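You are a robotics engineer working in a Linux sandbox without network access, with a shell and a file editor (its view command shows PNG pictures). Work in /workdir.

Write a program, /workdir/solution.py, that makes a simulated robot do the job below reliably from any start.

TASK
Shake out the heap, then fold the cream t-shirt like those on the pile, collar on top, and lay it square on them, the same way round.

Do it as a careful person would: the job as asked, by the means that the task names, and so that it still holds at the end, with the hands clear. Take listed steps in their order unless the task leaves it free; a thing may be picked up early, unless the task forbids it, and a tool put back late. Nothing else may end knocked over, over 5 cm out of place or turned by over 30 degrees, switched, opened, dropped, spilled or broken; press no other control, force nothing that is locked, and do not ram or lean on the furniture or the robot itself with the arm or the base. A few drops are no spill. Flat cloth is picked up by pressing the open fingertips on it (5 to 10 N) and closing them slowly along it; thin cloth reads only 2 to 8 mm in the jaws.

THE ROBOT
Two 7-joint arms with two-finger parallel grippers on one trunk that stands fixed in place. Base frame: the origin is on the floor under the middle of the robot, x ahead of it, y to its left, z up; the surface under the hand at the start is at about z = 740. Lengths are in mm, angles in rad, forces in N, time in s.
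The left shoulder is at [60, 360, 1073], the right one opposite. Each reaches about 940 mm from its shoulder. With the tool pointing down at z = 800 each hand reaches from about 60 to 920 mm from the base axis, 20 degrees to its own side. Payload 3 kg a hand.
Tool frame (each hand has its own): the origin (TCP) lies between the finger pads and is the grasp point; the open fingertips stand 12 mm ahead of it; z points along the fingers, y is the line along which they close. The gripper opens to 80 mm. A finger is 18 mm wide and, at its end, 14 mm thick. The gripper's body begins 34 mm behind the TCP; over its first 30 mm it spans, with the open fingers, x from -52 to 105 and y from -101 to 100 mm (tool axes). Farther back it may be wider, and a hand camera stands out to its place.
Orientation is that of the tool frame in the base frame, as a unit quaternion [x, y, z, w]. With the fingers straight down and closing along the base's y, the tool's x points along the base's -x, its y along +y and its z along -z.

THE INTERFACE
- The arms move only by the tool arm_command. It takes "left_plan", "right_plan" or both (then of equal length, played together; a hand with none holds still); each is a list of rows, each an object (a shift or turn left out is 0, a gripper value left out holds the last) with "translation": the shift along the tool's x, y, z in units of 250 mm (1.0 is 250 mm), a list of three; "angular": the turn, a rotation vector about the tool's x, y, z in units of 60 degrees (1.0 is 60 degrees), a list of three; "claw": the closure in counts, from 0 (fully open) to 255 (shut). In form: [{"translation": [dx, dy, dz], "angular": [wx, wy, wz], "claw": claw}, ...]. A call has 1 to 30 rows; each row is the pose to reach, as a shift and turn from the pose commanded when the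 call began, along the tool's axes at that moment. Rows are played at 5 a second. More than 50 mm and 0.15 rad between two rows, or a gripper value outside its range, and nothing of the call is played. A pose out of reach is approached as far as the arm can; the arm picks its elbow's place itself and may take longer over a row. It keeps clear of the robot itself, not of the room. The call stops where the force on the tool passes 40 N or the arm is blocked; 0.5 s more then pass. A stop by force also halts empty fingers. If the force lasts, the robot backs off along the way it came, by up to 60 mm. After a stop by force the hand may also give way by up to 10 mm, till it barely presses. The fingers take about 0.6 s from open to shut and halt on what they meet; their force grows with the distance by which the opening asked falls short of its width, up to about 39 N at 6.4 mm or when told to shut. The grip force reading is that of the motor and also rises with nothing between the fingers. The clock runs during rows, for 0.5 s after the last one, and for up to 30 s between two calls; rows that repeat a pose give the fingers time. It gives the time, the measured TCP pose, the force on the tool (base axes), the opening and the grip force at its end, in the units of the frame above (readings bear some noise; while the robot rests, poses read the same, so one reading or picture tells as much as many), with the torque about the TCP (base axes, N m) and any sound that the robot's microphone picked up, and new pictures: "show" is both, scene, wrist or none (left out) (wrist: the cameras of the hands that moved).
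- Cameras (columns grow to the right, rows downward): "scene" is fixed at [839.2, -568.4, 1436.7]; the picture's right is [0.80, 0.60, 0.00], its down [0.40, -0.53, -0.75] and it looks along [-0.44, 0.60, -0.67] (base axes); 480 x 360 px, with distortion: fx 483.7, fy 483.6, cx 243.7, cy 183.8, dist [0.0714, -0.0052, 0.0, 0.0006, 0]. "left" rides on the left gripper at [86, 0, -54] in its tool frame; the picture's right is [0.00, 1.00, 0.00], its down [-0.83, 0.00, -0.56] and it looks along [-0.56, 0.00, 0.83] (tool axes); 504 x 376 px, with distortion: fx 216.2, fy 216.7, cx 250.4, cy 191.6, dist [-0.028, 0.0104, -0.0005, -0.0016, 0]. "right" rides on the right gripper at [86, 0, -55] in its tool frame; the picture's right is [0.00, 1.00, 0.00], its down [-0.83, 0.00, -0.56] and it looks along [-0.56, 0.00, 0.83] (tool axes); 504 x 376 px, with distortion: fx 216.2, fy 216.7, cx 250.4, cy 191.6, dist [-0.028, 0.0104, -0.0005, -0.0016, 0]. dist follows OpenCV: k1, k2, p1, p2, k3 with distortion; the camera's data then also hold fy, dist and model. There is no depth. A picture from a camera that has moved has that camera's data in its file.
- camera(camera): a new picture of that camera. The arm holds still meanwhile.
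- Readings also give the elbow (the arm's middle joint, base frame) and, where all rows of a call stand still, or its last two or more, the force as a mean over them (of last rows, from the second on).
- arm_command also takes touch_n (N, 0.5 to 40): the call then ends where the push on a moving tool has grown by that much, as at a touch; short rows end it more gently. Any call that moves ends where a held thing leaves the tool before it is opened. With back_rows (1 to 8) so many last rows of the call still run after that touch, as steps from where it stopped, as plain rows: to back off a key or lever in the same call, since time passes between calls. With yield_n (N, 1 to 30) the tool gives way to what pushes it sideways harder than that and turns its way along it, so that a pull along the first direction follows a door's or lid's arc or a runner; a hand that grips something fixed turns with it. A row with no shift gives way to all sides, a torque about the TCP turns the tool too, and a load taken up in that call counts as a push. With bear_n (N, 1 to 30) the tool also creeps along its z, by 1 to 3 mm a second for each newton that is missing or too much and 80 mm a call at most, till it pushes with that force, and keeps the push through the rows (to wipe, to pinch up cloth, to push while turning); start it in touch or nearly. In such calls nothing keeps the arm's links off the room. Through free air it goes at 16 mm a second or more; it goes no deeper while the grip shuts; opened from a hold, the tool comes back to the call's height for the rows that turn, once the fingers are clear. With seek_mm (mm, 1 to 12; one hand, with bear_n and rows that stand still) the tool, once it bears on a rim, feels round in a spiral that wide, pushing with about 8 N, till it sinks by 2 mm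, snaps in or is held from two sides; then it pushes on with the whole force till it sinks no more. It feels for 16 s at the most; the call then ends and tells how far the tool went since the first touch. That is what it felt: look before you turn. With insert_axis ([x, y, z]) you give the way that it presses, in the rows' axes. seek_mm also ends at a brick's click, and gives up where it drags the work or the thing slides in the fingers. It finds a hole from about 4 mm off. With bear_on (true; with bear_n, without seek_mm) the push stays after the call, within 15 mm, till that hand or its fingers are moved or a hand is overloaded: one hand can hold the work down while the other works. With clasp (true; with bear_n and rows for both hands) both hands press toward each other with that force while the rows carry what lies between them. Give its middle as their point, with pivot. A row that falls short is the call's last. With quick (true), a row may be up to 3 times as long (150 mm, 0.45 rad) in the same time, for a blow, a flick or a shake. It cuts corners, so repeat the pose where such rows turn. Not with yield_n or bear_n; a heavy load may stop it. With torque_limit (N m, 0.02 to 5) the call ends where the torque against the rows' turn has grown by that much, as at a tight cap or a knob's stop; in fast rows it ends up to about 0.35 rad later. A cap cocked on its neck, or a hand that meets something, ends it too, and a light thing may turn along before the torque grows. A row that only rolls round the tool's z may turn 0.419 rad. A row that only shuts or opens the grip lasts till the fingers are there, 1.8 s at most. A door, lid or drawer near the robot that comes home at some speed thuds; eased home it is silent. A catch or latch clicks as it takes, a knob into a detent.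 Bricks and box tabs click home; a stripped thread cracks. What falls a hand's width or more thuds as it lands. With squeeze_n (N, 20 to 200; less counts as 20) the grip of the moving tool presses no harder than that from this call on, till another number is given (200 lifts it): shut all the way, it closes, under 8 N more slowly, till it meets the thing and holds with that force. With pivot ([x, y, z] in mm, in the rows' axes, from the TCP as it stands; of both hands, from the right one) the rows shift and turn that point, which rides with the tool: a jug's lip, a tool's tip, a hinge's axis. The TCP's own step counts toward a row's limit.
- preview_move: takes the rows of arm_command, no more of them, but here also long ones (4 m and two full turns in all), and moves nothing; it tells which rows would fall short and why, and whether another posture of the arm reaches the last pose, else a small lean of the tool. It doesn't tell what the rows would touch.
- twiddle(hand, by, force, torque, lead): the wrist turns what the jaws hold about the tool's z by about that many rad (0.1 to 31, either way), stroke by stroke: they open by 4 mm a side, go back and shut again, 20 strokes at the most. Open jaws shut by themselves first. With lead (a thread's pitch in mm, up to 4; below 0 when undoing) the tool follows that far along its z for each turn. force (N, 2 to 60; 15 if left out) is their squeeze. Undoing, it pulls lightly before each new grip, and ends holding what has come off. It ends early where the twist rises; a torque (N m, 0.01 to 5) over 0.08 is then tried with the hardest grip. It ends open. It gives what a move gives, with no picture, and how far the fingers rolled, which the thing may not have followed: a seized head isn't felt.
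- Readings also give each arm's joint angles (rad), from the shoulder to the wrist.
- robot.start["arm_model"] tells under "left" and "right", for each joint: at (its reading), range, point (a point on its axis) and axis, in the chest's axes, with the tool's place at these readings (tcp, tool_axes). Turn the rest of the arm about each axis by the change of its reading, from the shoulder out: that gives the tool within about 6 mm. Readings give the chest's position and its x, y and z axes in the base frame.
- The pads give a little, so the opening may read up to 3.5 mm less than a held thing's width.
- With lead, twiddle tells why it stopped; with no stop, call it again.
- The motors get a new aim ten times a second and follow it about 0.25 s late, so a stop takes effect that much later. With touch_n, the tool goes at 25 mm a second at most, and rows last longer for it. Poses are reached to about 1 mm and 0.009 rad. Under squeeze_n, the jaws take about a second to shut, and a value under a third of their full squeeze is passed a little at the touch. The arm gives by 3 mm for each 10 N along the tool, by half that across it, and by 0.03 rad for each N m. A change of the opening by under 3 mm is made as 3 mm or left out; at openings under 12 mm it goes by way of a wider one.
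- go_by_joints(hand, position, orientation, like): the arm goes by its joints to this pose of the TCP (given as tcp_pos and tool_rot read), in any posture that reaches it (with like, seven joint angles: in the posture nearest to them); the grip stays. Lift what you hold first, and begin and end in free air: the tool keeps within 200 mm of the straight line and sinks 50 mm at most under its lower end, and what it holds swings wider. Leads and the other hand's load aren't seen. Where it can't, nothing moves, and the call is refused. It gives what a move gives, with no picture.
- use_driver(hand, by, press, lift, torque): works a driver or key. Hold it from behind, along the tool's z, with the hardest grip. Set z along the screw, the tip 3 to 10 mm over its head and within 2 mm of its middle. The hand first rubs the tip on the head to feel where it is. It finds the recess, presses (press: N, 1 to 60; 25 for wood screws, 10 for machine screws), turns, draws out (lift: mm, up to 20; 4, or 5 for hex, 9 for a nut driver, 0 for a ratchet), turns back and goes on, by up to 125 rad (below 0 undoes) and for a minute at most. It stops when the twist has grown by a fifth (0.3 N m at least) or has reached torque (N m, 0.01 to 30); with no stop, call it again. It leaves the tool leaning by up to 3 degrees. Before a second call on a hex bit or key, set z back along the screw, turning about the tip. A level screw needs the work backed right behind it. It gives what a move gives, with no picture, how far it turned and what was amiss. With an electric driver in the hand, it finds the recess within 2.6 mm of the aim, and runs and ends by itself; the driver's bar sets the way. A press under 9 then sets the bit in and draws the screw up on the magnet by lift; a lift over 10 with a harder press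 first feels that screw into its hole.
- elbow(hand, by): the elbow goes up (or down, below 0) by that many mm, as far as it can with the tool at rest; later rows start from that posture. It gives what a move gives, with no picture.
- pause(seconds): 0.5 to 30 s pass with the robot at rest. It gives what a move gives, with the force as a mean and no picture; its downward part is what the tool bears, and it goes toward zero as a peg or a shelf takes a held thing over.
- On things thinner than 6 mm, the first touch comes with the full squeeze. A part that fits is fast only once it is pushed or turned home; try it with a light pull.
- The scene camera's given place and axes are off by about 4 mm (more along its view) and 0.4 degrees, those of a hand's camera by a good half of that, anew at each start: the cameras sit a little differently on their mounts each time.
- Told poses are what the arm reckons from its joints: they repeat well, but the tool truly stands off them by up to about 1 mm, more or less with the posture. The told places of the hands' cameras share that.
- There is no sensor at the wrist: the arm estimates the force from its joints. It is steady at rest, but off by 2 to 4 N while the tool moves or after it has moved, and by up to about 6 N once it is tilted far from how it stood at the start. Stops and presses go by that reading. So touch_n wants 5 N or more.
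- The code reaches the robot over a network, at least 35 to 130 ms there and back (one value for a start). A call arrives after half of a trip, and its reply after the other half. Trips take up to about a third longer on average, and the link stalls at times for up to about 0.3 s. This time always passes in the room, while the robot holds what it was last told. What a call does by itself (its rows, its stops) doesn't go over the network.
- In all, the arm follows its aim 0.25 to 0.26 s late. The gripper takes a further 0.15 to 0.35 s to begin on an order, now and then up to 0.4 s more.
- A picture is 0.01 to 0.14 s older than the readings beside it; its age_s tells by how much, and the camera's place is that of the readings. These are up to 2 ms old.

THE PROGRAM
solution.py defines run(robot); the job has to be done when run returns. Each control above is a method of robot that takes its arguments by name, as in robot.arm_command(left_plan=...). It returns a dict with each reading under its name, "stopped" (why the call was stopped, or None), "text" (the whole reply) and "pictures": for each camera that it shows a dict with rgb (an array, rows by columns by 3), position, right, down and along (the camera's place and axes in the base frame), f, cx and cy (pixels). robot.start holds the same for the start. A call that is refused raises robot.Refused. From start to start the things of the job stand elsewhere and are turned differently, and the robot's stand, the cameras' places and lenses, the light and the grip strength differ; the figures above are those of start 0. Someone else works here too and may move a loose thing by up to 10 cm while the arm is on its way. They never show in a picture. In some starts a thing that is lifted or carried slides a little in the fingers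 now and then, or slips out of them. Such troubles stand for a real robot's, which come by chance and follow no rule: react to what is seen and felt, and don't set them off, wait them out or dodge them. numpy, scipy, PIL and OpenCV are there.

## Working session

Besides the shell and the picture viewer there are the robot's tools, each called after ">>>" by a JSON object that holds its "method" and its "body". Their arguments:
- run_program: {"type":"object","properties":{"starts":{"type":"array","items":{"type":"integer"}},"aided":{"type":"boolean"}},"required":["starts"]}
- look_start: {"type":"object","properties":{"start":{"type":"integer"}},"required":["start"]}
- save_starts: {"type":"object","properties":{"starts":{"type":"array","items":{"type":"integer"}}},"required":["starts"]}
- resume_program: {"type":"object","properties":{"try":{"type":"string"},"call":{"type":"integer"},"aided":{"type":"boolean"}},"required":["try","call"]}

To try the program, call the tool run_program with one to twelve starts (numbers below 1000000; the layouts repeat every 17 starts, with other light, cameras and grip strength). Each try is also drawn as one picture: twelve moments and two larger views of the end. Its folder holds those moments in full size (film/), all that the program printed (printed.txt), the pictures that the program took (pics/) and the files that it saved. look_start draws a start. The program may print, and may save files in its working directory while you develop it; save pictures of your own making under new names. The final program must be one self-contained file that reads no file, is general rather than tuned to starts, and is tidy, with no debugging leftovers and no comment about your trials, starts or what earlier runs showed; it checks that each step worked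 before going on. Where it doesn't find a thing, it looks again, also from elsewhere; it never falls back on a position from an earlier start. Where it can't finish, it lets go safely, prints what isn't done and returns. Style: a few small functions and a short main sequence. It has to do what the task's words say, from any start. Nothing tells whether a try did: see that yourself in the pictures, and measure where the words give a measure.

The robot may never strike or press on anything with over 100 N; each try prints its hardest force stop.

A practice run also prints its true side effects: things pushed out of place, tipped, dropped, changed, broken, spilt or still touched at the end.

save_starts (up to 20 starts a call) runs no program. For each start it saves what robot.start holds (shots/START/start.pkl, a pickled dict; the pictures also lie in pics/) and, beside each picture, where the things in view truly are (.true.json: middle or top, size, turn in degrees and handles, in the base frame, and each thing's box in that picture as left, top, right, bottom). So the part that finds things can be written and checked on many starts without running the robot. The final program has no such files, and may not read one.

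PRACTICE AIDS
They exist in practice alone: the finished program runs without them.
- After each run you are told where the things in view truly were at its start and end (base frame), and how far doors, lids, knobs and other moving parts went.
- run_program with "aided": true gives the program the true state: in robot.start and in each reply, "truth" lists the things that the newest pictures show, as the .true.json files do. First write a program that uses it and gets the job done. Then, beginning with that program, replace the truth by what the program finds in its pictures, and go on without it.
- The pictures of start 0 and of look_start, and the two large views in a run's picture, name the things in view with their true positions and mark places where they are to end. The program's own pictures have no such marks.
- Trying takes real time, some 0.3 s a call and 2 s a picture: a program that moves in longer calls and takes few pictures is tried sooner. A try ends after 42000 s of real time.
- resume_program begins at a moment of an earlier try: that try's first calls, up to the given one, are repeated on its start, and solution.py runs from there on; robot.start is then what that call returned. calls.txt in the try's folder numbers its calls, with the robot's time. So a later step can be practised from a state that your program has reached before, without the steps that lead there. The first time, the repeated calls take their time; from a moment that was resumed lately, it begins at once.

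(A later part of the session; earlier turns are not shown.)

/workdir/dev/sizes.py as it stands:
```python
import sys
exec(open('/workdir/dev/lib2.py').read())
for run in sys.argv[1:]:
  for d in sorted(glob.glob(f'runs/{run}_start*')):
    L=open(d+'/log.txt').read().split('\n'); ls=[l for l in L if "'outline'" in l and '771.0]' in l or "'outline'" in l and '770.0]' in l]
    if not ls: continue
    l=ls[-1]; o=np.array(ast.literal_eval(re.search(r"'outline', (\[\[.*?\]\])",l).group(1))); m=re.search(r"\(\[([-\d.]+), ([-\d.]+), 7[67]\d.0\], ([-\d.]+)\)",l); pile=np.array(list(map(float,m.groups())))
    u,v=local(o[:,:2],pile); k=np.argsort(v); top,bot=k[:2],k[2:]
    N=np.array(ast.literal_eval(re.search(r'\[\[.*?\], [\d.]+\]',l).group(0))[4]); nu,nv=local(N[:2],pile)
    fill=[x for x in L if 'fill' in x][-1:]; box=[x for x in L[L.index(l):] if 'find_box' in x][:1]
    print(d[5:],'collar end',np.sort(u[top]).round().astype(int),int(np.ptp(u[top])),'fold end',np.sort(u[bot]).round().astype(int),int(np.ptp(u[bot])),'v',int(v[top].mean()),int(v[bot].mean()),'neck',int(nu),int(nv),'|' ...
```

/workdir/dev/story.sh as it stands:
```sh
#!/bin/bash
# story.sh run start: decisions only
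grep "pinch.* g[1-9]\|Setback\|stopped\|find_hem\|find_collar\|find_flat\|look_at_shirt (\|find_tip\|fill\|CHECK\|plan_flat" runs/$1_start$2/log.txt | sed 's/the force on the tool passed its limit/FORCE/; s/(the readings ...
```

>>> {"method": "run_program", "body": {"starts": [255,256,257,258,259,260,261,264,266,268,269,271], "aided": true}}

```text
start 255: the program ran to its end; ended at 483 s after 212 calls; force stops 0; side effects: smock is still touched; picture: runs/030_start255/film.png
truly, at the start (base frame, mm): cream t-shirt middle [598.0, -162.0, 773.0], its own corners (two of the hem, then the upper outer ends) [[569.0, -204.0, 775.0], [561.0, -180.0, 741.0], [608.0, -122.0, 741.0], [614.0, -281.0, 751.0]], the middle of its top edge [661.0, -173.0, 742.0], 17% lying open; folded cream t-shirt middle [543.0, -515.0, 771.0], turned -81.0 degrees; folded cream t-shirt middle [555.0, -504.0, 750.0], turned -84.0 degrees; small green olive panel middle [524.0, 257.0, 800.0], turned -90.0 degrees; brass finial nut middle [434.0, 260.0, 754.0], turned 90.0 degrees; small blue lily panel middle [594.0, 285.0, 800.0], turned -90.0 degrees; brass finial nut middle [434.0, 325.0, 754.0], turned 90.0 degrees
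truly, at the end (base frame, mm): cream t-shirt middle [587.0, -92.0, 746.0], its own corners (two of the hem, then the upper outer ends) [[351.0, 68.0, 767.0], [359.0, -260.0, 767.0], [693.0, -253.0, 741.0], [676.0, 78.0, 741.0]], the middle of its top edge [807.0, -93.0, 742.0], 90% lying open; folded cream t-shirt middle [536.0, -511.0, 771.0], turned -86.0 degrees; folded cream t-shirt middle [546.0, -511.0, 750.0], turned -89.0 degrees
Setback: forced by the harness
Setback: a move ended early: stopped in row 5 (right hand): the arm was blocked (forearm on something outside); the commanded pose is now the measured one
Setback: no cloth is in view
time limit of the harness

start 256: the program ran to its end; ended at 178 s after 77 calls; force stops 0; side effects: none; picture: runs/030_start256/film.png
truly, at the start (base frame, mm): cream t-shirt middle [592.0, -62.0, 773.0], its own corners (two of the hem, then the upper outer ends) [[581.0, -112.0, 775.0], [565.0, -93.0, 741.0], [587.0, -21.0, 741.0], [651.0, -166.0, 751.0]], the middle of its top edge [654.0, -49.0, 742.0], 18% lying open; folded cream t-shirt middle [478.0, -438.0, 771.0], turned -108.0 degrees; folded cream t-shirt middle [487.0, -437.0, 750.0], turned -111.0 degrees; small blue lily panel middle [494.0, 385.0, 800.0], turned -90.0 degrees; small red jug panel middle [564.0, 413.0, 800.0], turned -90.0 degrees; small green olive panel middle [424.0, 357.0, 800.0], turned -90.0 degrees
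truly, at the end (base frame, mm): cream t-shirt middle [465.0, -427.0, 796.0], its own corners (two of the hem, then the upper outer ends) [[579.0, -438.0, 786.0], [536.0, -526.0, 789.0], [488.0, -454.0, 795.0], [498.0, -488.0, 807.0]], the middle of its top edge [579.0, -467.0, 783.0], 28% lying open; folded cream t-shirt middle [468.0, -431.0, 771.0], turned -113.0 degrees; small green olive panel middle [424.0, 357.0, 800.0], turned -90.0 degrees; folded cream t-shirt middle [476.0, -432.0, 750.0], turned -116.0 degrees; small blue lily panel middle [494.0, 385.0, 800.0], turned -90.0 degrees; small red jug panel middle [564.0, 413.0, 800.0], turned -90.0 degrees; brass finial nut middle [334.0, 360.0, 754.0], turned 90.0 degrees; brass finial nut middle [334.0, 425.0, 754.0], turned 90.0 degrees
The shirt lies folded on the pile.

start 257: the program ran to its end; ended at 150 s after 62 calls; force stops 0; side effects: none; picture: runs/030_start257/film.png
truly, at the start (base frame, mm): cream t-shirt middle [604.0, 213.0, 773.0], its own corners (two of the hem, then the upper outer ends) [[599.0, 162.0, 775.0], [580.0, 179.0, 741.0], [594.0, 253.0, 741.0], [675.0, 117.0, 751.0]], the middle of its top edge [664.0, 234.0, 742.0], 17% lying open; folded cream t-shirt middle [531.0, -205.0, 771.0], turned -100.0 degrees; folded cream t-shirt middle [540.0, -210.0, 750.0], turned -102.0 degrees; small green olive panel middle [474.0, 657.0, 800.0], turned -90.0 degrees; small blue lily panel middle [544.0, 685.0, 800.0], turned -90.0 degrees; brass finial nut middle [384.0, 660.0, 754.0], turned 90.0 degrees
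truly, at the end (base frame, mm): cream t-shirt middle [524.0, -201.0, 795.0], its own corners (two of the hem, then the upper outer ends) [[635.0, -189.0, 791.0], [610.0, -293.0, 786.0], [592.0, -179.0, 801.0], [566.0, -224.0, 786.0]], the middle of its top edge [647.0, -224.0, 782.0], 29% lying open; folded cream t-shirt middle [531.0, -205.0, 771.0], turned -100.0 degrees; folded cream t-shirt middle [540.0, -210.0, 750.0], turned -102.0 degrees
The shirt lies folded on the pile.

start 258: the program ran to its end; ended at 481 s after 212 calls; force stops 0; side effects: smock pile was pushed out of place; smock is still touched; picture: runs/030_start258/film.png
truly, at the start (base frame, mm): cream t-shirt middle [589.0, -283.0, 773.0], its own corners (two of the hem, then the upper outer ends) [[555.0, -322.0, 775.0], [550.0, -297.0, 741.0], [604.0, -245.0, 741.0], [590.0, -403.0, 751.0]], the middle of its top edge [649.0, -301.0, 742.0], 17% lying open; folded cream t-shirt middle [481.0, -605.0, 771.0], turned -97.0 degrees; folded cream t-shirt middle [491.0, -608.0, 750.0], turned -99.0 degrees; small green olive panel middle [474.0, 207.0, 800.0], turned -90.0 degrees; small blue lily panel middle [544.0, 235.0, 800.0], turned -90.0 degrees; brass finial nut middle [384.0, 210.0, 754.0], turned 90.0 degrees; small red jug panel middle [614.0, 263.0, 800.0], turned -90.0 degrees
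truly, at the end (base frame, mm): cream t-shirt middle [463.0, -457.0, 796.0], its own corners (two of the hem, then the upper outer ends) [[555.0, -375.0, 791.0], [587.0, -490.0, 793.0], [512.0, -443.0, 787.0], [516.0, -470.0, 796.0]], the middle of its top edge [579.0, -416.0, 787.0], 28% lying open; folded cream t-shirt middle [465.0, -455.0, 771.0], turned -72.0 degrees; folded cream t-shirt middle [476.0, -450.0, 750.0], turned -75.0 degrees
Setback: a hand does not hold the shirt
Setback: a hand does not hold the shirt
Setback: no cloth is in view
time limit of the harness

start 259: the program ran to its end; ended at 159 s after 63 calls; force stops 0; side effects: none; picture: runs/030_start259/film.png
truly, at the start (base frame, mm): cream t-shirt middle [568.0, 241.0, 773.0], its own corners (two of the hem, then the upper outer ends) [[548.0, 193.0, 775.0], [535.0, 215.0, 741.0], [569.0, 281.0, 741.0], [608.0, 127.0, 751.0]], the middle of its top edge [631.0, 243.0, 742.0], 17% lying open; small green olive panel middle [424.0, 657.0, 800.0], turned -90.0 degrees; small blue lily panel middle [494.0, 685.0, 800.0], turned -90.0 degrees; folded cream t-shirt middle [580.0, -184.0, 771.0], turned -93.0 degrees; folded cream t-shirt middle [589.0, -184.0, 750.0], turned -95.0 degrees; small red jug panel middle [564.0, 713.0, 800.0], turned -90.0 degrees
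truly, at the end (base frame, mm): cream t-shirt middle [576.0, -188.0, 795.0], its own corners (two of the hem, then the upper outer ends) [[682.0, -151.0, 792.0], [677.0, -242.0, 790.0], [649.0, -179.0, 803.0], [635.0, -182.0, 790.0]], the middle of its top edge [700.0, -177.0, 781.0], 29% lying open; folded cream t-shirt middle [580.0, -184.0, 771.0], turned -93.0 degrees; folded cream t-shirt middle [589.0, -184.0, 750.0], turned -95.0 degrees
The shirt lies folded on the pile.

start 260: the program ran to its end; ended at 183 s after 77 calls; force stops 0; side effects: none; picture: runs/030_start260/film.png
truly, at the start (base frame, mm): cream t-shirt middle [598.0, -161.0, 773.0], its own corners (two of the hem, then the upper outer ends) [[583.0, -211.0, 775.0], [569.0, -191.0, 741.0], [595.0, -121.0, 741.0], [650.0, -269.0, 751.0]], the middle of its top edge [660.0, -152.0, 742.0], 18% lying open; small blue lily panel middle [544.0, 335.0, 800.0], turned -90.0 degrees; folded cream t-shirt middle [647.0, -552.0, 771.0], turned -120.0 degrees; small red jug panel middle [614.0, 363.0, 800.0], turned -90.0 degrees; small green olive panel middle [474.0, 307.0, 800.0], turned -90.0 degrees; folded cream t-shirt middle [657.0, -549.0, 750.0], turned -123.0 degrees
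truly, at the end (base frame, mm): cream t-shirt middle [654.0, -551.0, 795.0], its own corners (two of the hem, then the upper outer ends) [[770.0, -568.0, 790.0], [716.0, -644.0, 796.0], [696.0, -572.0, 787.0], [696.0, -600.0, 807.0]], the middle of its top edge [759.0, -610.0, 784.0], 29% lying open; folded cream t-shirt middle [657.0, -548.0, 771.0], turned -123.0 degrees; small green olive panel middle [474.0, 307.0, 800.0], turned -90.0 degrees; folded cream t-shirt middle [662.0, -553.0, 750.0], turned -126.0 degrees; small blue lily panel middle [544.0, 335.0, 800.0], turned -90.0 degrees; small red jug panel middle [614.0, 363.0, 800.0], turned -90.0 degrees; brass finial nut middle [384.0, 310.0, 754.0], turned 90.0 degrees; brass finial nut middle [384.0, 375.0, 754.0], turned 90.0 degrees
The shirt lies folded on the pile.

start 261: the program ran to its end; ended at 154 s after 63 calls; force stops 0; side effects: none; picture: runs/030_start261/film.png
truly, at the start (base frame, mm): cream t-shirt middle [572.0, 191.0, 773.0], its own corners (two of the hem, then the upper outer ends) [[547.0, 146.0, 775.0], [537.0, 169.0, 741.0], [578.0, 231.0, 741.0], [600.0, 74.0, 751.0]], the middle of its top edge [635.0, 187.0, 742.0], 17% lying open; folded cream t-shirt middle [548.0, -174.0, 771.0], turned -98.0 degrees; folded cream t-shirt middle [557.0, -178.0, 750.0], turned -100.0 degrees; small green olive panel middle [474.0, 657.0, 800.0], turned -90.0 degrees; brass finial nut middle [384.0, 660.0, 754.0], turned 90.0 degrees; small blue lily panel middle [544.0, 685.0, 800.0], turned -90.0 degrees; brass finial nut middle [384.0, 725.0, 754.0], turned 90.0 degrees; small red jug panel middle [614.0, 713.0, 800.0], turned -90.0 degrees
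truly, at the end (base frame, mm): cream t-shirt middle [549.0, -174.0, 795.0], its own corners (two of the hem, then the upper outer ends) [[657.0, -149.0, 795.0], [636.0, -267.0, 785.0], [633.0, -164.0, 797.0], [592.0, -183.0, 791.0]], the middle of its top edge [672.0, -172.0, 780.0], 28% lying open; folded cream t-shirt middle [548.0, -174.0, 771.0], turned -98.0 degrees; folded cream t-shirt middle [557.0, -178.0, 750.0], turned -100.0 degrees
The shirt lies folded on the pile.

start 264: the program ran to its end; ended at 480 s after 207 calls; force stops 0; side effects: smock is still touched; picture: runs/030_start264/film.png
truly, at the start (base frame, mm): cream t-shirt middle [507.0, 130.0, 773.0], its own corners (two of the hem, then the upper outer ends) [[482.0, 85.0, 775.0], [472.0, 108.0, 741.0], [514.0, 170.0, 741.0], [533.0, 13.0, 751.0]], the middle of its top edge [570.0, 124.0, 742.0], 18% lying open; folded cream t-shirt middle [498.0, -287.0, 771.0], turned -71.0 degrees; folded cream t-shirt middle [506.0, -275.0, 750.0], turned -73.0 degrees; small green olive panel middle [424.0, 607.0, 800.0], turned -90.0 degrees; small blue lily panel middle [494.0, 635.0, 800.0], turned -90.0 degrees; small red jug panel middle [564.0, 663.0, 800.0], turned -90.0 degrees
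truly, at the end (base frame, mm): cream t-shirt middle [529.0, 12.0, 748.0], its own corners (two of the hem, then the upper outer ends) [[305.0, 117.0, 742.0], [279.0, 43.0, 745.0], [666.0, 40.0, 753.0], [630.0, -73.0, 741.0]], the middle of its top edge [740.0, -43.0, 742.0], 51% lying open; folded cream t-shirt middle [506.0, -275.0, 750.0], turned -73.0 degrees; folded cream t-shirt middle [498.0, -287.0, 771.0], turned -71.0 degrees
Setback: a move ended early: stopped in row 6 (left hand): the held thing left the tool; the commanded pose is now the measured one
time limit of the harness

start 266: the program ran to its end; ended at 480 s after 211 calls; force stops 0; side effects: smock is still touched; picture: runs/030_start266/film.png
truly, at the start (base frame, mm): cream t-shirt middle [557.0, 62.0, 773.0], its own corners (two of the hem, then the upper outer ends) [[523.0, 23.0, 775.0], [518.0, 48.0, 741.0], [572.0, 100.0, 741.0], [558.0, -58.0, 751.0]], the middle of its top edge [617.0, 43.0, 742.0], 18% lying open; folded cream t-shirt middle [592.0, -210.0, 771.0], turned -74.0 degrees; folded cream t-shirt middle [601.0, -197.0, 750.0], turned -76.0 degrees; small blue lily panel middle [494.0, 585.0, 800.0], turned -90.0 degrees; small red jug panel middle [564.0, 613.0, 800.0], turned -90.0 degrees
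truly, at the end (base frame, mm): cream t-shirt middle [642.0, 159.0, 746.0], its own corners (two of the hem, then the upper outer ends) [[390.0, 12.0, 742.0], [439.0, 365.0, 749.0], [790.0, 399.0, 757.0], [734.0, -117.0, 750.0]], the middle of its top edge [661.0, 161.0, 746.0], 74% lying open; folded cream t-shirt middle [601.0, -197.0, 750.0], turned -76.0 degrees; folded cream t-shirt middle [592.0, -210.0, 771.0], turned -74.0 degrees
Setback: a hand does not hold the shirt
Setback: a hand does not hold the shirt
Setback: a hand does not hold the shirt
Setback: a hand does not hold the shirt
Setback: a hand does not hold the shirt
Setback: a hand does not hold the shirt
Setback: a hand does not hold the shirt
Setback: a hand does not hold the shirt
Setback: a hand does not hold the shirt
Setback: a hand does not hold the shirt
Setback: a hand does not hold the shirt
Setback: a hand does not hold the shirt
time limit of the harness

start 268: the program ran to its end; ended at 424 s after 186 calls; force stops 0; side effects: none; picture: runs/030_start268/film.png
truly, at the start (base frame, mm): cream t-shirt middle [559.0, 141.0, 773.0], its own corners (two of the hem, then the upper outer ends) [[535.0, 95.0, 775.0], [524.0, 118.0, 741.0], [564.0, 181.0, 741.0], [588.0, 24.0, 751.0]], the middle of its top edge [622.0, 137.0, 742.0], 18% lying open; small green olive panel middle [424.0, 557.0, 800.0], turned -90.0 degrees; small blue lily panel middle [494.0, 585.0, 800.0], turned -90.0 degrees; folded cream t-shirt middle [419.0, -190.0, 771.0], turned -108.0 degrees; small red jug panel middle [564.0, 613.0, 800.0], turned -90.0 degrees; folded cream t-shirt middle [428.0, -190.0, 750.0], turned -110.0 degrees; brass finial nut middle [334.0, 560.0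, 754.0], turned 90.0 degrees; brass finial nut middle [334.0, 625.0, 754.0], turned 90.0 degrees
truly, at the end (base frame, mm): cream t-shirt middle [404.0, -193.0, 795.0], its own corners (two of the hem, then the upper outer ends) [[521.0, -193.0, 797.0], [482.0, -298.0, 787.0], [453.0, -165.0, 798.0], [444.0, -243.0, 794.0]], the middle of its top edge [519.0, -237.0, 788.0], 28% lying open; folded cream t-shirt middle [419.0, -190.0, 771.0], turned -108.0 degrees; folded cream t-shirt middle [428.0, -190.0, 750.0], turned -110.0 degrees
The shirt lies folded on the pile.

start 269: the program ran to its end; ended at 139 s after 62 calls; force stops 0; side effects: none; picture: runs/030_start269/film.png
truly, at the start (base frame, mm): cream t-shirt middle [547.0, 103.0, 773.0], its own corners (two of the hem, then the upper outer ends) [[536.0, 53.0, 775.0], [520.0, 71.0, 741.0], [541.0, 143.0, 741.0], [607.0, -1.0, 751.0]], the middle of its top edge [608.0, 117.0, 742.0], 17% lying open; small green olive panel middle [424.0, 557.0, 800.0], turned -90.0 degrees; small blue lily panel middle [494.0, 585.0, 800.0], turned -90.0 degrees; folded cream t-shirt middle [544.0, -327.0, 771.0], turned -78.0 degrees; small red jug panel middle [564.0, 613.0, 800.0], turned -90.0 degrees; folded cream t-shirt middle [555.0, -315.0, 750.0], turned -81.0 degrees; brass finial nut middle [334.0, 625.0, 754.0], turned 90.0 degrees
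truly, at the end (base frame, mm): cream t-shirt middle [533.0, -334.0, 797.0], its own corners (two of the hem, then the upper outer ends) [[633.0, -284.0, 791.0], [643.0, -358.0, 804.0], [577.0, -291.0, 804.0], [570.0, -316.0, 791.0]], the middle of its top edge [648.0, -301.0, 786.0], 27% lying open; folded cream t-shirt middle [544.0, -327.0, 771.0], turned -78.0 degrees; folded cream t-shirt middle [555.0, -315.0, 750.0], turned -81.0 degrees
The shirt lies folded on the pile.

start 271: the program ran to its end; ended at 483 s after 217 calls; force stops 0; side effects: none; picture: runs/030_start271/film.png
truly, at the start (base frame, mm): cream t-shirt middle [524.0, -61.0, 773.0], its own corners (two of the hem, then the upper outer ends) [[492.0, -101.0, 775.0], [486.0, -77.0, 741.0], [537.0, -23.0, 741.0], [531.0, -181.0, 751.0]], the middle of its top edge [586.0, -77.0, 742.0], 18% lying open; folded cream t-shirt middle [498.0, -436.0, 771.0], turned -104.0 degrees; folded cream t-shirt middle [508.0, -437.0, 750.0], turned -107.0 degrees; small green olive panel middle [424.0, 357.0, 800.0], turned -90.0 degrees; small blue lily panel middle [494.0, 385.0, 800.0], turned -90.0 degrees; small red jug panel middle [564.0, 413.0, 800.0], turned -90.0 degrees
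truly, at the end (base frame, mm): cream t-shirt middle [667.0, -54.0, 746.0], its own corners (two of the hem, then the upper outer ends) [[466.0, 145.0, 751.0], [421.0, -200.0, 743.0], [754.0, -333.0, 750.0], [767.0, 150.0, 747.0]], the middle of its top edge [667.0, -63.0, 746.0], 70% lying open; folded cream t-shirt middle [487.0, -434.0, 771.0], turned -106.0 degrees; folded cream t-shirt middle [497.0, -437.0, 750.0], turned -108.0 degrees; brass finial nut middle [334.0, 360.0, 754.0], turned 90.0 degrees; brass finial nut middle [334.0, 425.0, 754.0], turned 90.0 degrees
Setback: a move ended early: stopped in row 6 (right hand): the held thing left the tool; the commanded pose is now the measured one
Setback: no cloth is in view
Setback: a hand does not hold the shirt
Setback: no cloth is in view
time limit of the harness
```

```bash
cd /workdir; python3 dev/sizes.py 030; for s in 266 258; do echo == $s; bash dev/story.sh 030 $s | cut -c1-235; done
```

```text
030_start255 collar end [-119  102] 220 fold end [-103   87] 190 v -94 117 neck -22 -105 | fill 0.92 box 202 488  [192. 196. 189. 189. 188.] |  211.1, 233.4)
030_start256 collar end [-103  111] 213 fold end [-95 105] 199 v -100 110 neck 10 -116 | fill 0.93 box 201 495  [197. 194. 194. 192. 190.] |  216.3, 234.8)
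030_start257 collar end [-109   93] 202 fold end [-91 107] 197 v -103 111 neck 1 -117 | fill 0.94 box 202 493  [201. 193. 198. 197. 196.] |  223.2, 235.2)
030_start259 collar end [-115  115] 230 fold end [-97  81] 177 v -93 115 neck 13 -119 | fill 0.94 box 196 498  [193. 192. 189. 187. 189.] |  222.0, 238.0)
030_start260 collar end [-116  110] 226 fold end [-112   95] 207 v -102 107 neck 0 -119 | fill 0.93 box 205 496  [203. 196. 201. 199. 188.] |  224.4, 242.2)
030_start261 collar end [-110  103] 212 fold end [-93  95] 188 v -106 111 neck 19 -122 | fill 0.95 box 195 497  [192. 193. 193. 193. 187.] |  227.6, 241.4)
030_start268 collar end [-115   89] 204 fold end [-101   89] 190 v -99 116 neck -13 -109 | fill 0.94 box 202 504  [196. 197. 194. 197. 202.] |  217.9, 234.9)
030_start269 collar end [-106   84] 190 fold end [-98  99] 197 v -102 115 neck 3 -107 | fill 0.92 box 206 506  [203. 205. 202. 197. 192.] |  211.6, 237.4)
== 266

LOOK a27 | hem 21.4 | flat 24.0 | col 12.7 | tip [562.3,-35.4],70.0 |12 [21] T l [564,-32,756] w6.1 g8 f6  | tip [534.6,65.0],101.2 |20 [42] T r [534,68,755] w4.3 g4 f2 
LOOK a118 | hem 7.2 | flat 11.3 | col 2.6 | tip [825.7,401.2],-117.1 | tip [457.0,95.1],30.1 | tip [827.7,375.6],-163.0 |34 [74] T l [824,374,757] w4.5 g21 f6  | tip [580.9,6.4],130.5 |42 [94] T r [578,10,756] w7.2 g9 f3 
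LOOK a118 | hem 6.8 | flat 11.5 | col 1.8 | tip [792.3,388.6],-133.5 | tip [438.1,67.6],27.8 | tip [794.3,377.0],-157.1 |55 [123] T l [790,375,755] w4.9 g9 f4  | tip [537.6,77.7],103.1
LOOK a96 | hem 7.9 | flat 11.1 | col 4.8 | tip [445.0,100.7],13.0 |76 [173] T l [449,102,755] w5.1 g4 f3  | tip [471.6,34.8],40.4 |84 [193] T r [475,37,755] w4.7 g6 f3 
LOOK a93 | hem 11.2 | flat 24.0 | col 3.2 | tip [781.0,374.2],-119.9 | tip [534.7,-49.0],40.6 |98 [226] T l [780,371,755] w5.3 g5 f1 r [538,-46,756] w4.2 g6 f1 
LOOK a133 | hem 3.5 | flat 9.9 | col 5.4 | tip [739.7,-108.1],116.9 |111 [257] T l [737,-106,766] w0.0 g16 f2 
!! Setback: a hand does not hold the shirt
LOOK a133 | hem 3.7 | flat 10.8 | col 5.5 | tip [738.9,-106.0],116.9 |120 [277] T l [735,-104,767] w0.0 g17 f2 
!! Setback: a hand does not hold the shirt
LOOK a133 | hem 3.5 | flat 9.9 | col 4.2 | tip [739.2,-107.1],117.1 |129 [297] T l [736,-104,767] w0.0 g16 f2 
!! Setback: a hand does not hold the shirt
LOOK a133 | hem 3.5 | flat 9.9 | col 4.2 | tip [739.0,-105.9],117.3 |138 [317] T l [736,-104,767] w0.0 g16 f2 
!! Setback: a hand does not hold the shirt
LOOK a133 | hem 3.6 | flat 10.8 | col 4.5 | tip [738.9,-105.9],117.2 |147 [338] T l [736,-104,767] w0.0 g16 f2 
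!! Setback: a hand does not hold the shirt
LOOK a133 | hem 3.6 | flat 10.2 | col 4.7 | tip [739.5,-108.1],117.1 |156 [359] T l [737,-105,767] w0.0 g17 f3 
!! Setback: a hand does not hold the shirt
LOOK a133 | hem 3.6 | flat 10.2 | col 4.6 | tip [738.8,-105.9],117.1 |165 [380] T l [736,-104,767] w0.0 g16 f2 
!! Setback: a hand does not hold the shirt
LOOK a133 | hem 3.6 | flat 10.0 | col 4.7 | tip [738.2,-105.4],116.3 |174 [400] T l [735,-103,766] w0.0 g16 f2 
!! Setback: a hand does not hold the shirt
LOOK a133 | hem 3.5 | flat 10.5 | col 4.7 | tip [738.3,-105.3],116.9 |183 [420] T l [736,-103,765] w0.0 g16 f3 
!! Setback: a hand does not hold the shirt
LOOK a133 | hem 3.6 | flat 11.0 | col 4.4 | tip [738.2,-105.4],116.6 |192 [440] T l [735,-103,766] w0.0 g16 f2 
!! Setback: a hand does not hold the shirt
LOOK a133 | hem 3.5 | flat 9.9 | col 5.0 | tip [739.1,-107.2],117.0 |201 [459] T l [736,-105,767] w0.0 g17 f2 
!! Setback: a hand does not hold the shirt
LOOK a133 | hem 3.5 | flat 11.1 | col 4.1 | tip [738.6,-105.1],116.9 |210 [479] T l [735,-103,766] w0.0 g17 f2 
!! Setback: a hand does not hold the shirt
== 258

LOOK a28 | hem 21.4 | flat 24.0 | col 12.8 | tip [610.2,-391.4],101.1 |12 [19] T r [609,-387,755] w5.1 g6 f2 
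LOOK a41 | hem 14.7 | flat 24.0 | col 9.7 | tip [561.6,-7.9],-85.6 |22 [38] T l [562,-12,756] w4.6 g22 f1  | tip [574.4,-158.4],93.6 |30 [56] T r [576,-154,757] w8.1 g5 f9 
LOOK a81 | hem 10.9 | flat 24.0 | col 6.2 | tip [545.8,-271.0],2.1 |43 [85] T l [544,-268,756] w4.3 g5 f2  | tip [561.3,-155.4],84.3 |51 [104] T r [561,-152,755] w6.2 g8 f4  |53 [111] open_up/lay_stretched l [453,14,1176] w0.0 g0 f1 r 
!! Setback: a hand does not hold the shirt
LOOK a59 | hem 17.9 | flat 24.0 | col 4.8 | tip [475.5,-393.0],30.9 |67 [140] T l [474,-390,758] w4.3 g23 f3  | tip [506.6,-135.6],65.0 |76 [163] T r [509,-132,756] w6.8 g12 f7  |78 [170] taut
LOOK a108 | hem 8.6 | flat 9.9 | col 5.2 | tip [516.6,-242.5],-14.3 |89 [190] T l [521,-244,755] w4.6 g3 f1  | tip [499.7,-153.6],68.1 |97 [210] T r [501,-150,757] w7.3 g9 f11  |99 [217] open_up/lay_stretched l [452,14,1175] w0.0 g18 f
!! Setback: a hand does not hold the shirt
LOOK a56 | hem 16.4 | flat 24.0 | col 5.4 | tip [474.3,-423.2],57.9 |114 [244] T r [477,-420,755] w4.3 g10 f5 
LOOK a42 | hem 18.4 | flat 24.0 | col 8.1 | tip [558.2,-27.0],-98.0 |124 [264] T l [557,-31,754] w11.3 g1 f2 
!! Setback: no cloth is in view
LOOK a36 | hem 17.9 | flat 24.0 | col 10.6 | tip [610.3,-289.3],94.0 |143 [306] T l [608,-285,758] w7.6 g3 f1  | tip [613.8,-100.3],90.7 |152 [331] T r [614,-96,755] w5.1 g12 f2 
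LOOK a102 | hem 10.0 | flat 24.0 | col 2.7 | tip [498.8,-80.6],-44.2 | tip [785.4,-461.7],122.0 |164 [357] T l [502,-83,755] w5.1 g11 f3 r [783,-458,755] w4.3 g23 f2 
LOOK a129 | hem 2.9 | flat 11.0 | col 4.1
177 [384] spread_by_hem/pinch l [430,-92,754] w3.5 g8 f7 r [470,-403,754] w3.0 g23 f8  | plan [814.0,-172.3,-5.0]
LOOK a171 | hem 2.2 | flat 2.0 | col 5.3
188 [413] fold_sides/pinch l [353,-44,756] w42.4 g1 f2 r [779,-89,755] w42.9 g0 f4 
189 [421] fold_sides/pinch l [354,-44,754] w4.3 g8 f7 r [780,-89,755] w3.8 g23 f8 
LOOK a96 |   fill 0.93 box 211 495 widths at 0,-190,-100,100,220 [205. 206. 206. 200. 191.]
LOOK a96 |   fill 0.93 box 210 495 widths at 0,-190,-100,100,220 [206. 207. 207. 200. 191.]
209 [465] lay_on_pile/pinch l [634,-86,757] w58.9 g2 f4 r [555,-231,758] w59.7 g0 f3 
210 [473] lay_on_pile/pinch l [635,-86,756] w8.4 g6 f9 r [555,-230,756] w5.7 g23 f10 
```

```bash
cd /workdir; for s in 255 264 268 271; do echo == $s; bash dev/story.sh 030 $s | cut -c1-235; done
```

```text
== 255

LOOK a25 | hem 21.4 | flat 24.0 | col 13.2 | tip [636.2,-265.9],104.2 |12 [26] T l [634,-263,758] w4.3 g14 f4  | tip [516.2,-99.3],69.5 |20 [47] T r [518,-96,755] w4.6 g17 f3  |22 [53] taut
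LOOK a140 | hem 4.1 | flat 6.5 | col 4.6
31 [68] spread_by_hem/pinch l [426,-46,755] w39.6 g1 f3 r [421,-350,755] w40.0 g0 f5 
32 [70] spread_by_hem/pinch l [444,-46,755] w3.0 g7 f9 r [437,-350,755] w3.1 g12 f5  | plan [828.0,-87.4,0.0]
LOOK a166 | hem 3.0 | flat 2.3 | col 4.3
44 [102] fold_sides/pinch l [367,2,755] w3.6 g39 f9 r [787,6,756] w3.9 g39 f7 
LOOK a90 |   fill 0.95 box 196 486 widths at 0,-190,-100,100,220 [191. 194. 192. 189. 187.]
LOOK a90 |   fill 0.92 box 202 488 widths at 0,-190,-100,100,220 [192. 196. 189. 189. 188.]
66 [154] lay_on_pile/pinch l [688,-59,757] w6.6 g14 f9 r [605,-186,757] w7.2 g21 f8 
!! Setback: forced by the harness |85 [204] take_off/pinch r [490,-488,802] w6.8 g12 f7 
LOOK a43 | hem 18.2 | flat 24.0 | col 8.3 | tip [491.3,-285.4],66.6 |96 [227] T l [492,-286,757] w52.0 g1 f3  |97 [231] T l [493,-282,757] w4.3 g39 f4  | tip [546.1,-106.4],98.7 |106 [253] T r [547,-102,758] w6.3 g9 f14  |108 [260] tau
LOOK a104 | hem 9.7 | flat 11.3 | col 5.0 | tip [555.1,-25.3],-23.2 |119 [279] T l [558,-27,755] w4.5 g16 f4  | tip [636.2,-117.5],110.6 |127 [297] T r [635,-114,755] w5.5 g14 f4 
LOOK a99 | hem 9.1 | flat 23.4 | col 4.1 | tip [505.0,-132.2],-32.3 | tip [782.0,-420.8],124.5 | tip [505.0,-132.2],-32.3 | tip [543.6,-136.8],73.9 |149 [343] T r [546,-133,755] w5.2 g13 f3  |153 [352] open_up/lay_stretched l [399,81,1
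!! Setback: a move ended early: stopped in row 5 (right hand): the arm was blocked (forearm on something outside); the commanded pose is now the measured one
LOOK a48 | hem 16.5 | flat 24.0 | col 9.4 | tip [489.4,-230.6],65.6 |167 [378] T l [491,-229,758] w8.2 g38 f10 
!! Setback: no cloth is in view
LOOK a23 | hem 20.5 | flat 24.0 | col 13.0 | tip [668.1,-208.9],124.4 |187 [422] T l [666,-206,757] w4.2 g39 f1  | tip [550.6,-123.0],67.3 |196 [445] T r [552,-119,755] w4.0 g12 f2 
LOOK a126 | hem 1.8 | flat 11.1 | col 5.5
209 [471] spread_by_hem/pinch l [474,-5,755] w3.4 g10 f11 r [454,-303,755] w3.3 g12 f5  | plan [828.0,-93.7,0.0]
== 264

LOOK a27 | hem 21.3 | flat 24.0 | col 12.4 | tip [545.7,25.5],106.6 |12 [20] T l [544,29,755] w4.3 g24 f3  | tip [587.8,65.4],138.9
LOOK a132 | hem 4.1 | flat 9.9 | col 5.4
32 [65] spread_by_hem/pinch l [435,224,755] w3.0 g12 f4 r [435,-76,755] w2.9 g11 f7  | plan [798.0,10.4,-15.0]
LOOK a163 | hem 1.5 | flat 2.2 | col 5.7
44 [100] fold_sides/pinch l [327,42,755] w4.1 g8 f6 r [729,-64,755] w4.0 g9 f7 
LOOK a92 |   fill 0.92 box 201 496 widths at 0,-190,-100,100,220 [195. 197. 196. 190. 183.]
56 [129] lay_on_pile/pinch l [518,88,757] w14.3 g1 f4 r [490,-62,758] w14.9 g1 f3 stopped in row 6 (left hand): the held thing left the tool; the commanded pose is now the measured one
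!! Setback: a move ended early: stopped in row 6 (left hand): the held thing left the tool; the commanded pose is now the measured one
LOOK a85 | hem 10.4 | flat 4.5 | col 5.6 | tip [308.9,121.8],-54.5 |65 [145] T l [312,118,755] w4.9 g6 f2  | tip [483.9,29.9],75.9 |73 [166] T r [485,34,755] w8.3 g14 f6  |75 [173] taut
LOOK a80 | hem 13.5 | flat 24.0 | col 6.6 | tip [568.7,187.1],-22.2 |86 [195] T l [572,185,755] w4.3 g5 f1  | tip [560.3,-20.8],54.2 |94 [214] T r [564,-18,756] w7.2 g2 f5 
LOOK a102 | hem 10.7 | flat 24.0 | col 6.5 | tip [493.6,185.4],-26.3 |107 [245] T l [494,185,755] w52.4 g1 f2  |108 [248] T l [497,184,756] w4.5 g3 f1  | tip [526.7,6.1],50.1 |116 [268] T r [529,9,755] w5.1 g2 f3 
LOOK a97 | hem 11.2 | flat 8.5 | col 5.7 | tip [514.5,172.3],-29.2 |131 [300] T l [519,171,755] w3.8 g24 f1  | tip [461.0,42.0],91.5 |140 [324] T r [460,46,755] w4.7 g24 f2 
LOOK a101 | hem 9.2 | flat 15.3 | col 4.2 | tip [765.6,-174.5],133.8 | tip [469.3,151.5],-37.6 | tip [765.6,-174.5],133.8 |153 [353] T r [763,-172,756] w6.1 g10 f3 
LOOK a53 | hem 16.4 | flat 12.0 | col 5.6 | tip [564.5,140.1],-68.1 |163 [374] T l [566,136,756] w7.9 g16 f6  | tip [581.0,83.1],71.1 |171 [394] T r [582,87,755] w4.5 g24 f4 
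LOOK a125 | hem 2.8 | flat 11.0 | col 5.9
185 [425] spread_by_hem/pinch l [484,246,754] w2.8 g7 f12 r [458,-36,757] w4.2 g9 f6  | plan [798.0,11.6,-15.0]
LOOK a163 | hem 3.3 | flat 1.2 | col 5.4
197 [458] fold_sides/pinch l [320,42,755] w4.2 g15 f8 r [719,-79,755] w4.3 g17 f9 
LOOK a91 |   fill 0.92 box 204 491 widths at 0,-190,-100,100,220 [199. 199. 197. 190. 170.]
== 268

LOOK a28 | hem 21.4 | flat 24.0 | col 12.1 | tip [601.4,34.7],109.3 |12 [24] T l [600,38,755] w4.8 g13 f1  | tip [589.7,76.4],120.2 |20 [43] T r [588,80,755] w4.4 g40 f1 
LOOK a92 | hem 10.4 | flat 24.0 | col 4.8 | tip [503.0,123.0],-12.6 |33 [69] T l [507,123,755] w5.4 g17 f2  | tip [437.1,47.2],60.4 |41 [90] T r [439,50,755] w4.0 g16 f2 
LOOK a103 | hem 10.3 | flat 24.0 | col 4.9 | tip [458.8,270.5],-42.6 |55 [119] T l [462,267,755] w4.2 g5 f2  | tip [547.7,43.2],58.0 |63 [139] T r [550,47,754] w5.2 g16 f3 
LOOK a126 | hem 3.2 | flat 11.1 | col 4.5 | tip [706.1,-136.0],96.5 |78 [173] T l [703,-134,756] w4.0 g40 f1  | tip [542.7,46.8],110.2 |86 [193] T r [542,51,755] w4.6 g8 f0 
LOOK a113 | hem 6.8 | flat 11.4 | col 3.8 | tip [407.9,71.8],17.6 | tip [796.8,328.2],-145.6 | tip [407.9,71.8],17.6 |99 [220] T l [412,73,755] w12.0 g1 f2  | tip [463.1,80.1],80.6 |108 [243] T r [464,84,755] w6.2 g15 f5  |110 [250] ta
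LOOK a87 | hem 10.1 | flat 24.0 | col 4.7 | tip [489.5,155.4],-26.8 |122 [272] T l [492,153,754] w4.4 g11 f2  | tip [653.1,53.9],113.7 |130 [290] T r [652,58,755] w5.8 g5 f1 
LOOK a102 | hem 10.4 | flat 10.7 | col 2.5 | tip [445.3,252.2],-38.5 | tip [708.4,-127.2],133.0 |144 [319] T l [448,249,755] w8.0 g0 f2 r [706,-124,754] w5.0 g10 f1 
LOOK a135 | hem 2.7 | flat 9.9 | col 4.9
157 [345] spread_by_hem/pinch l [447,301,754] w3.2 g15 f4 r [414,-10,754] w2.8 g9 f8  | plan [784.0,34.6,-20.0]
LOOK a170 | hem 1.7 | flat 1.0 | col 5.2
168 [378] fold_sides/pinch l [314,107,754] w4.0 g12 f8 r [712,-49,754] w4.0 g7 f7 
LOOK a95 |   fill 0.94 box 202 504 widths at 0,-190,-100,100,220 [196. 197. 194. 197. 202.]
180 [411] lay_on_pile/pinch l [540,114,756] w6.0 g28 f9 r [489,-32,756] w7.2 g8 f9 
== 271

LOOK a26 | hem 21.3 | flat 24.0 | col 13.4 | tip [547.5,-170.1],103.4 |12 [20] T l [546,-166,755] w4.2 g32 f2  | tip [585.5,15.4],122.6 |20 [42] T r [583,19,755] w5.4 g16 f1  |22 [49] taut
LOOK a141 | hem 2.9 | flat 9.6 | col 6.0
32 [67] spread_by_hem/pinch l [429,57,754] w2.9 g6 f8 r [443,-242,754] w3.4 g9 f11  | plan [776.0,77.9,20.0]
LOOK a165 | hem 1.9 | flat 1.7 | col 5.6
44 [105] fold_sides/pinch l [714,151,755] w4.0 g12 f8 r [310,5,754] w4.2 g11 f8 
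LOOK a92 |   fill 0.93 box 199 498 widths at 0,-190,-100,100,220 [194. 193. 197. 190. 184.]
LOOK a92 |   fill 0.93 box 199 496 widths at 0,-190,-100,100,220 [193. 191. 195. 189. 183.]
65 [150] lay_on_pile/pinch l [494,103,757] w15.7 g1 f4 r [534,-44,756] w13.6 g1 f4 stopped in row 6 (right hand): the held thing left the tool; the commanded pose is now the measured one
!! Setback: a move ended early: stopped in row 6 (right hand): the held thing left the tool; the commanded pose is now the measured one
LOOK a86 | hem 10.5 | flat 4.2 | col 5.1 | tip [284.2,63.6],-30.3 |80 [179] T l [287,62,755] w4.2 g32 f2  | tip [472.2,-11.5],64.2 |88 [200] T r [474,-7,756] w6.7 g15 f6 
LOOK a94 | hem 10.2 | flat 21.8 | col 5.1 | tip [594.0,6.1],-15.7 |101 [227] T l [598,5,755] w3.8 g11 f3  | tip [655.5,-10.6],138.2 |109 [245] T r [652,-8,755] w6.1 g14 f2 
LOOK a97 | hem 13.1 | flat 24.0 | col 5.7 | tip [537.9,-97.4],6.7 |123 [277] T l [542,-96,755] w5.0 g13 f3 
!! Setback: no cloth is in view
LOOK a32 | hem 20.4 | flat 24.0 | col 12.5 | tip [661.3,-182.7],140.7 |142 [316] T l [659,-180,756] w6.2 g8 f1  | tip [507.0,62.9],95.8 |150 [335] T r [506,67,756] w12.8 g2 f5  |152 [342] open_up/lay_stretched l [486,182,1175] w4.6 g32
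!! Setback: a hand does not hold the shirt
LOOK a30 | hem 20.1 | flat 24.0 | col 11.3 | tip [629.2,-193.1],161.0 |166 [369] T l [626,-192,756] w5.8 g14 f1 
!! Setback: no cloth is in view
LOOK a41 | hem 20.2 | flat 24.0 | col 11.1 | tip [638.2,-219.5],118.3 |186 [413] T l [636,-217,759] w6.6 g24 f5  | tip [483.7,-14.1],119.8 |194 [434] T r [481,-11,754] w3.5 g32 f1 
LOOK a111 | hem 7.3 | flat 10.6 | col 2.7 | tip [791.8,154.9],-137.3 | tip [448.8,-162.1],26.3 |206 [458] T l [790,152,756] w7.4 g5 f3 r [452,-161,755] w4.3 g14 f1 
LOOK a130 | hem 2.5 | flat 11.1 | col 4.3
```

```bash
cd /workdir; cat dev/looksheet.py; python3 dev/looksheet.py 030 8 258 266 264 268 271 255
```

```text
import sys
exec(open('/workdir/dev/lib2.py').read())
run=sys.argv[1]; cols=int(sys.argv[2]); ims=[];labs=[]
for n in sys.argv[3:]:
    d=f'runs/{run}_start{n}'; L=looks(d)[1:]
    for a,b in L[:cols]:
        im,A,B=both(a,b); mark(im,b['truth']); c=(A['position'][1]+B['position'][1])/2
        y0=max(c-380,-798); ims.append(cv2.resize(crop(im,200,920,y0,y0+760,1),(304,288))); labs.append(f"{n} c{a['call']} "+(a['hist'][-2].split('/')[0] if len(a['hist'])>1 else ''))
    while len(ims)%cols: ims.append(np.zeros((288,304,3),np.uint8)); labs.append('')
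mont(ims,cols,'/tmp/a.png',1,labs)
```

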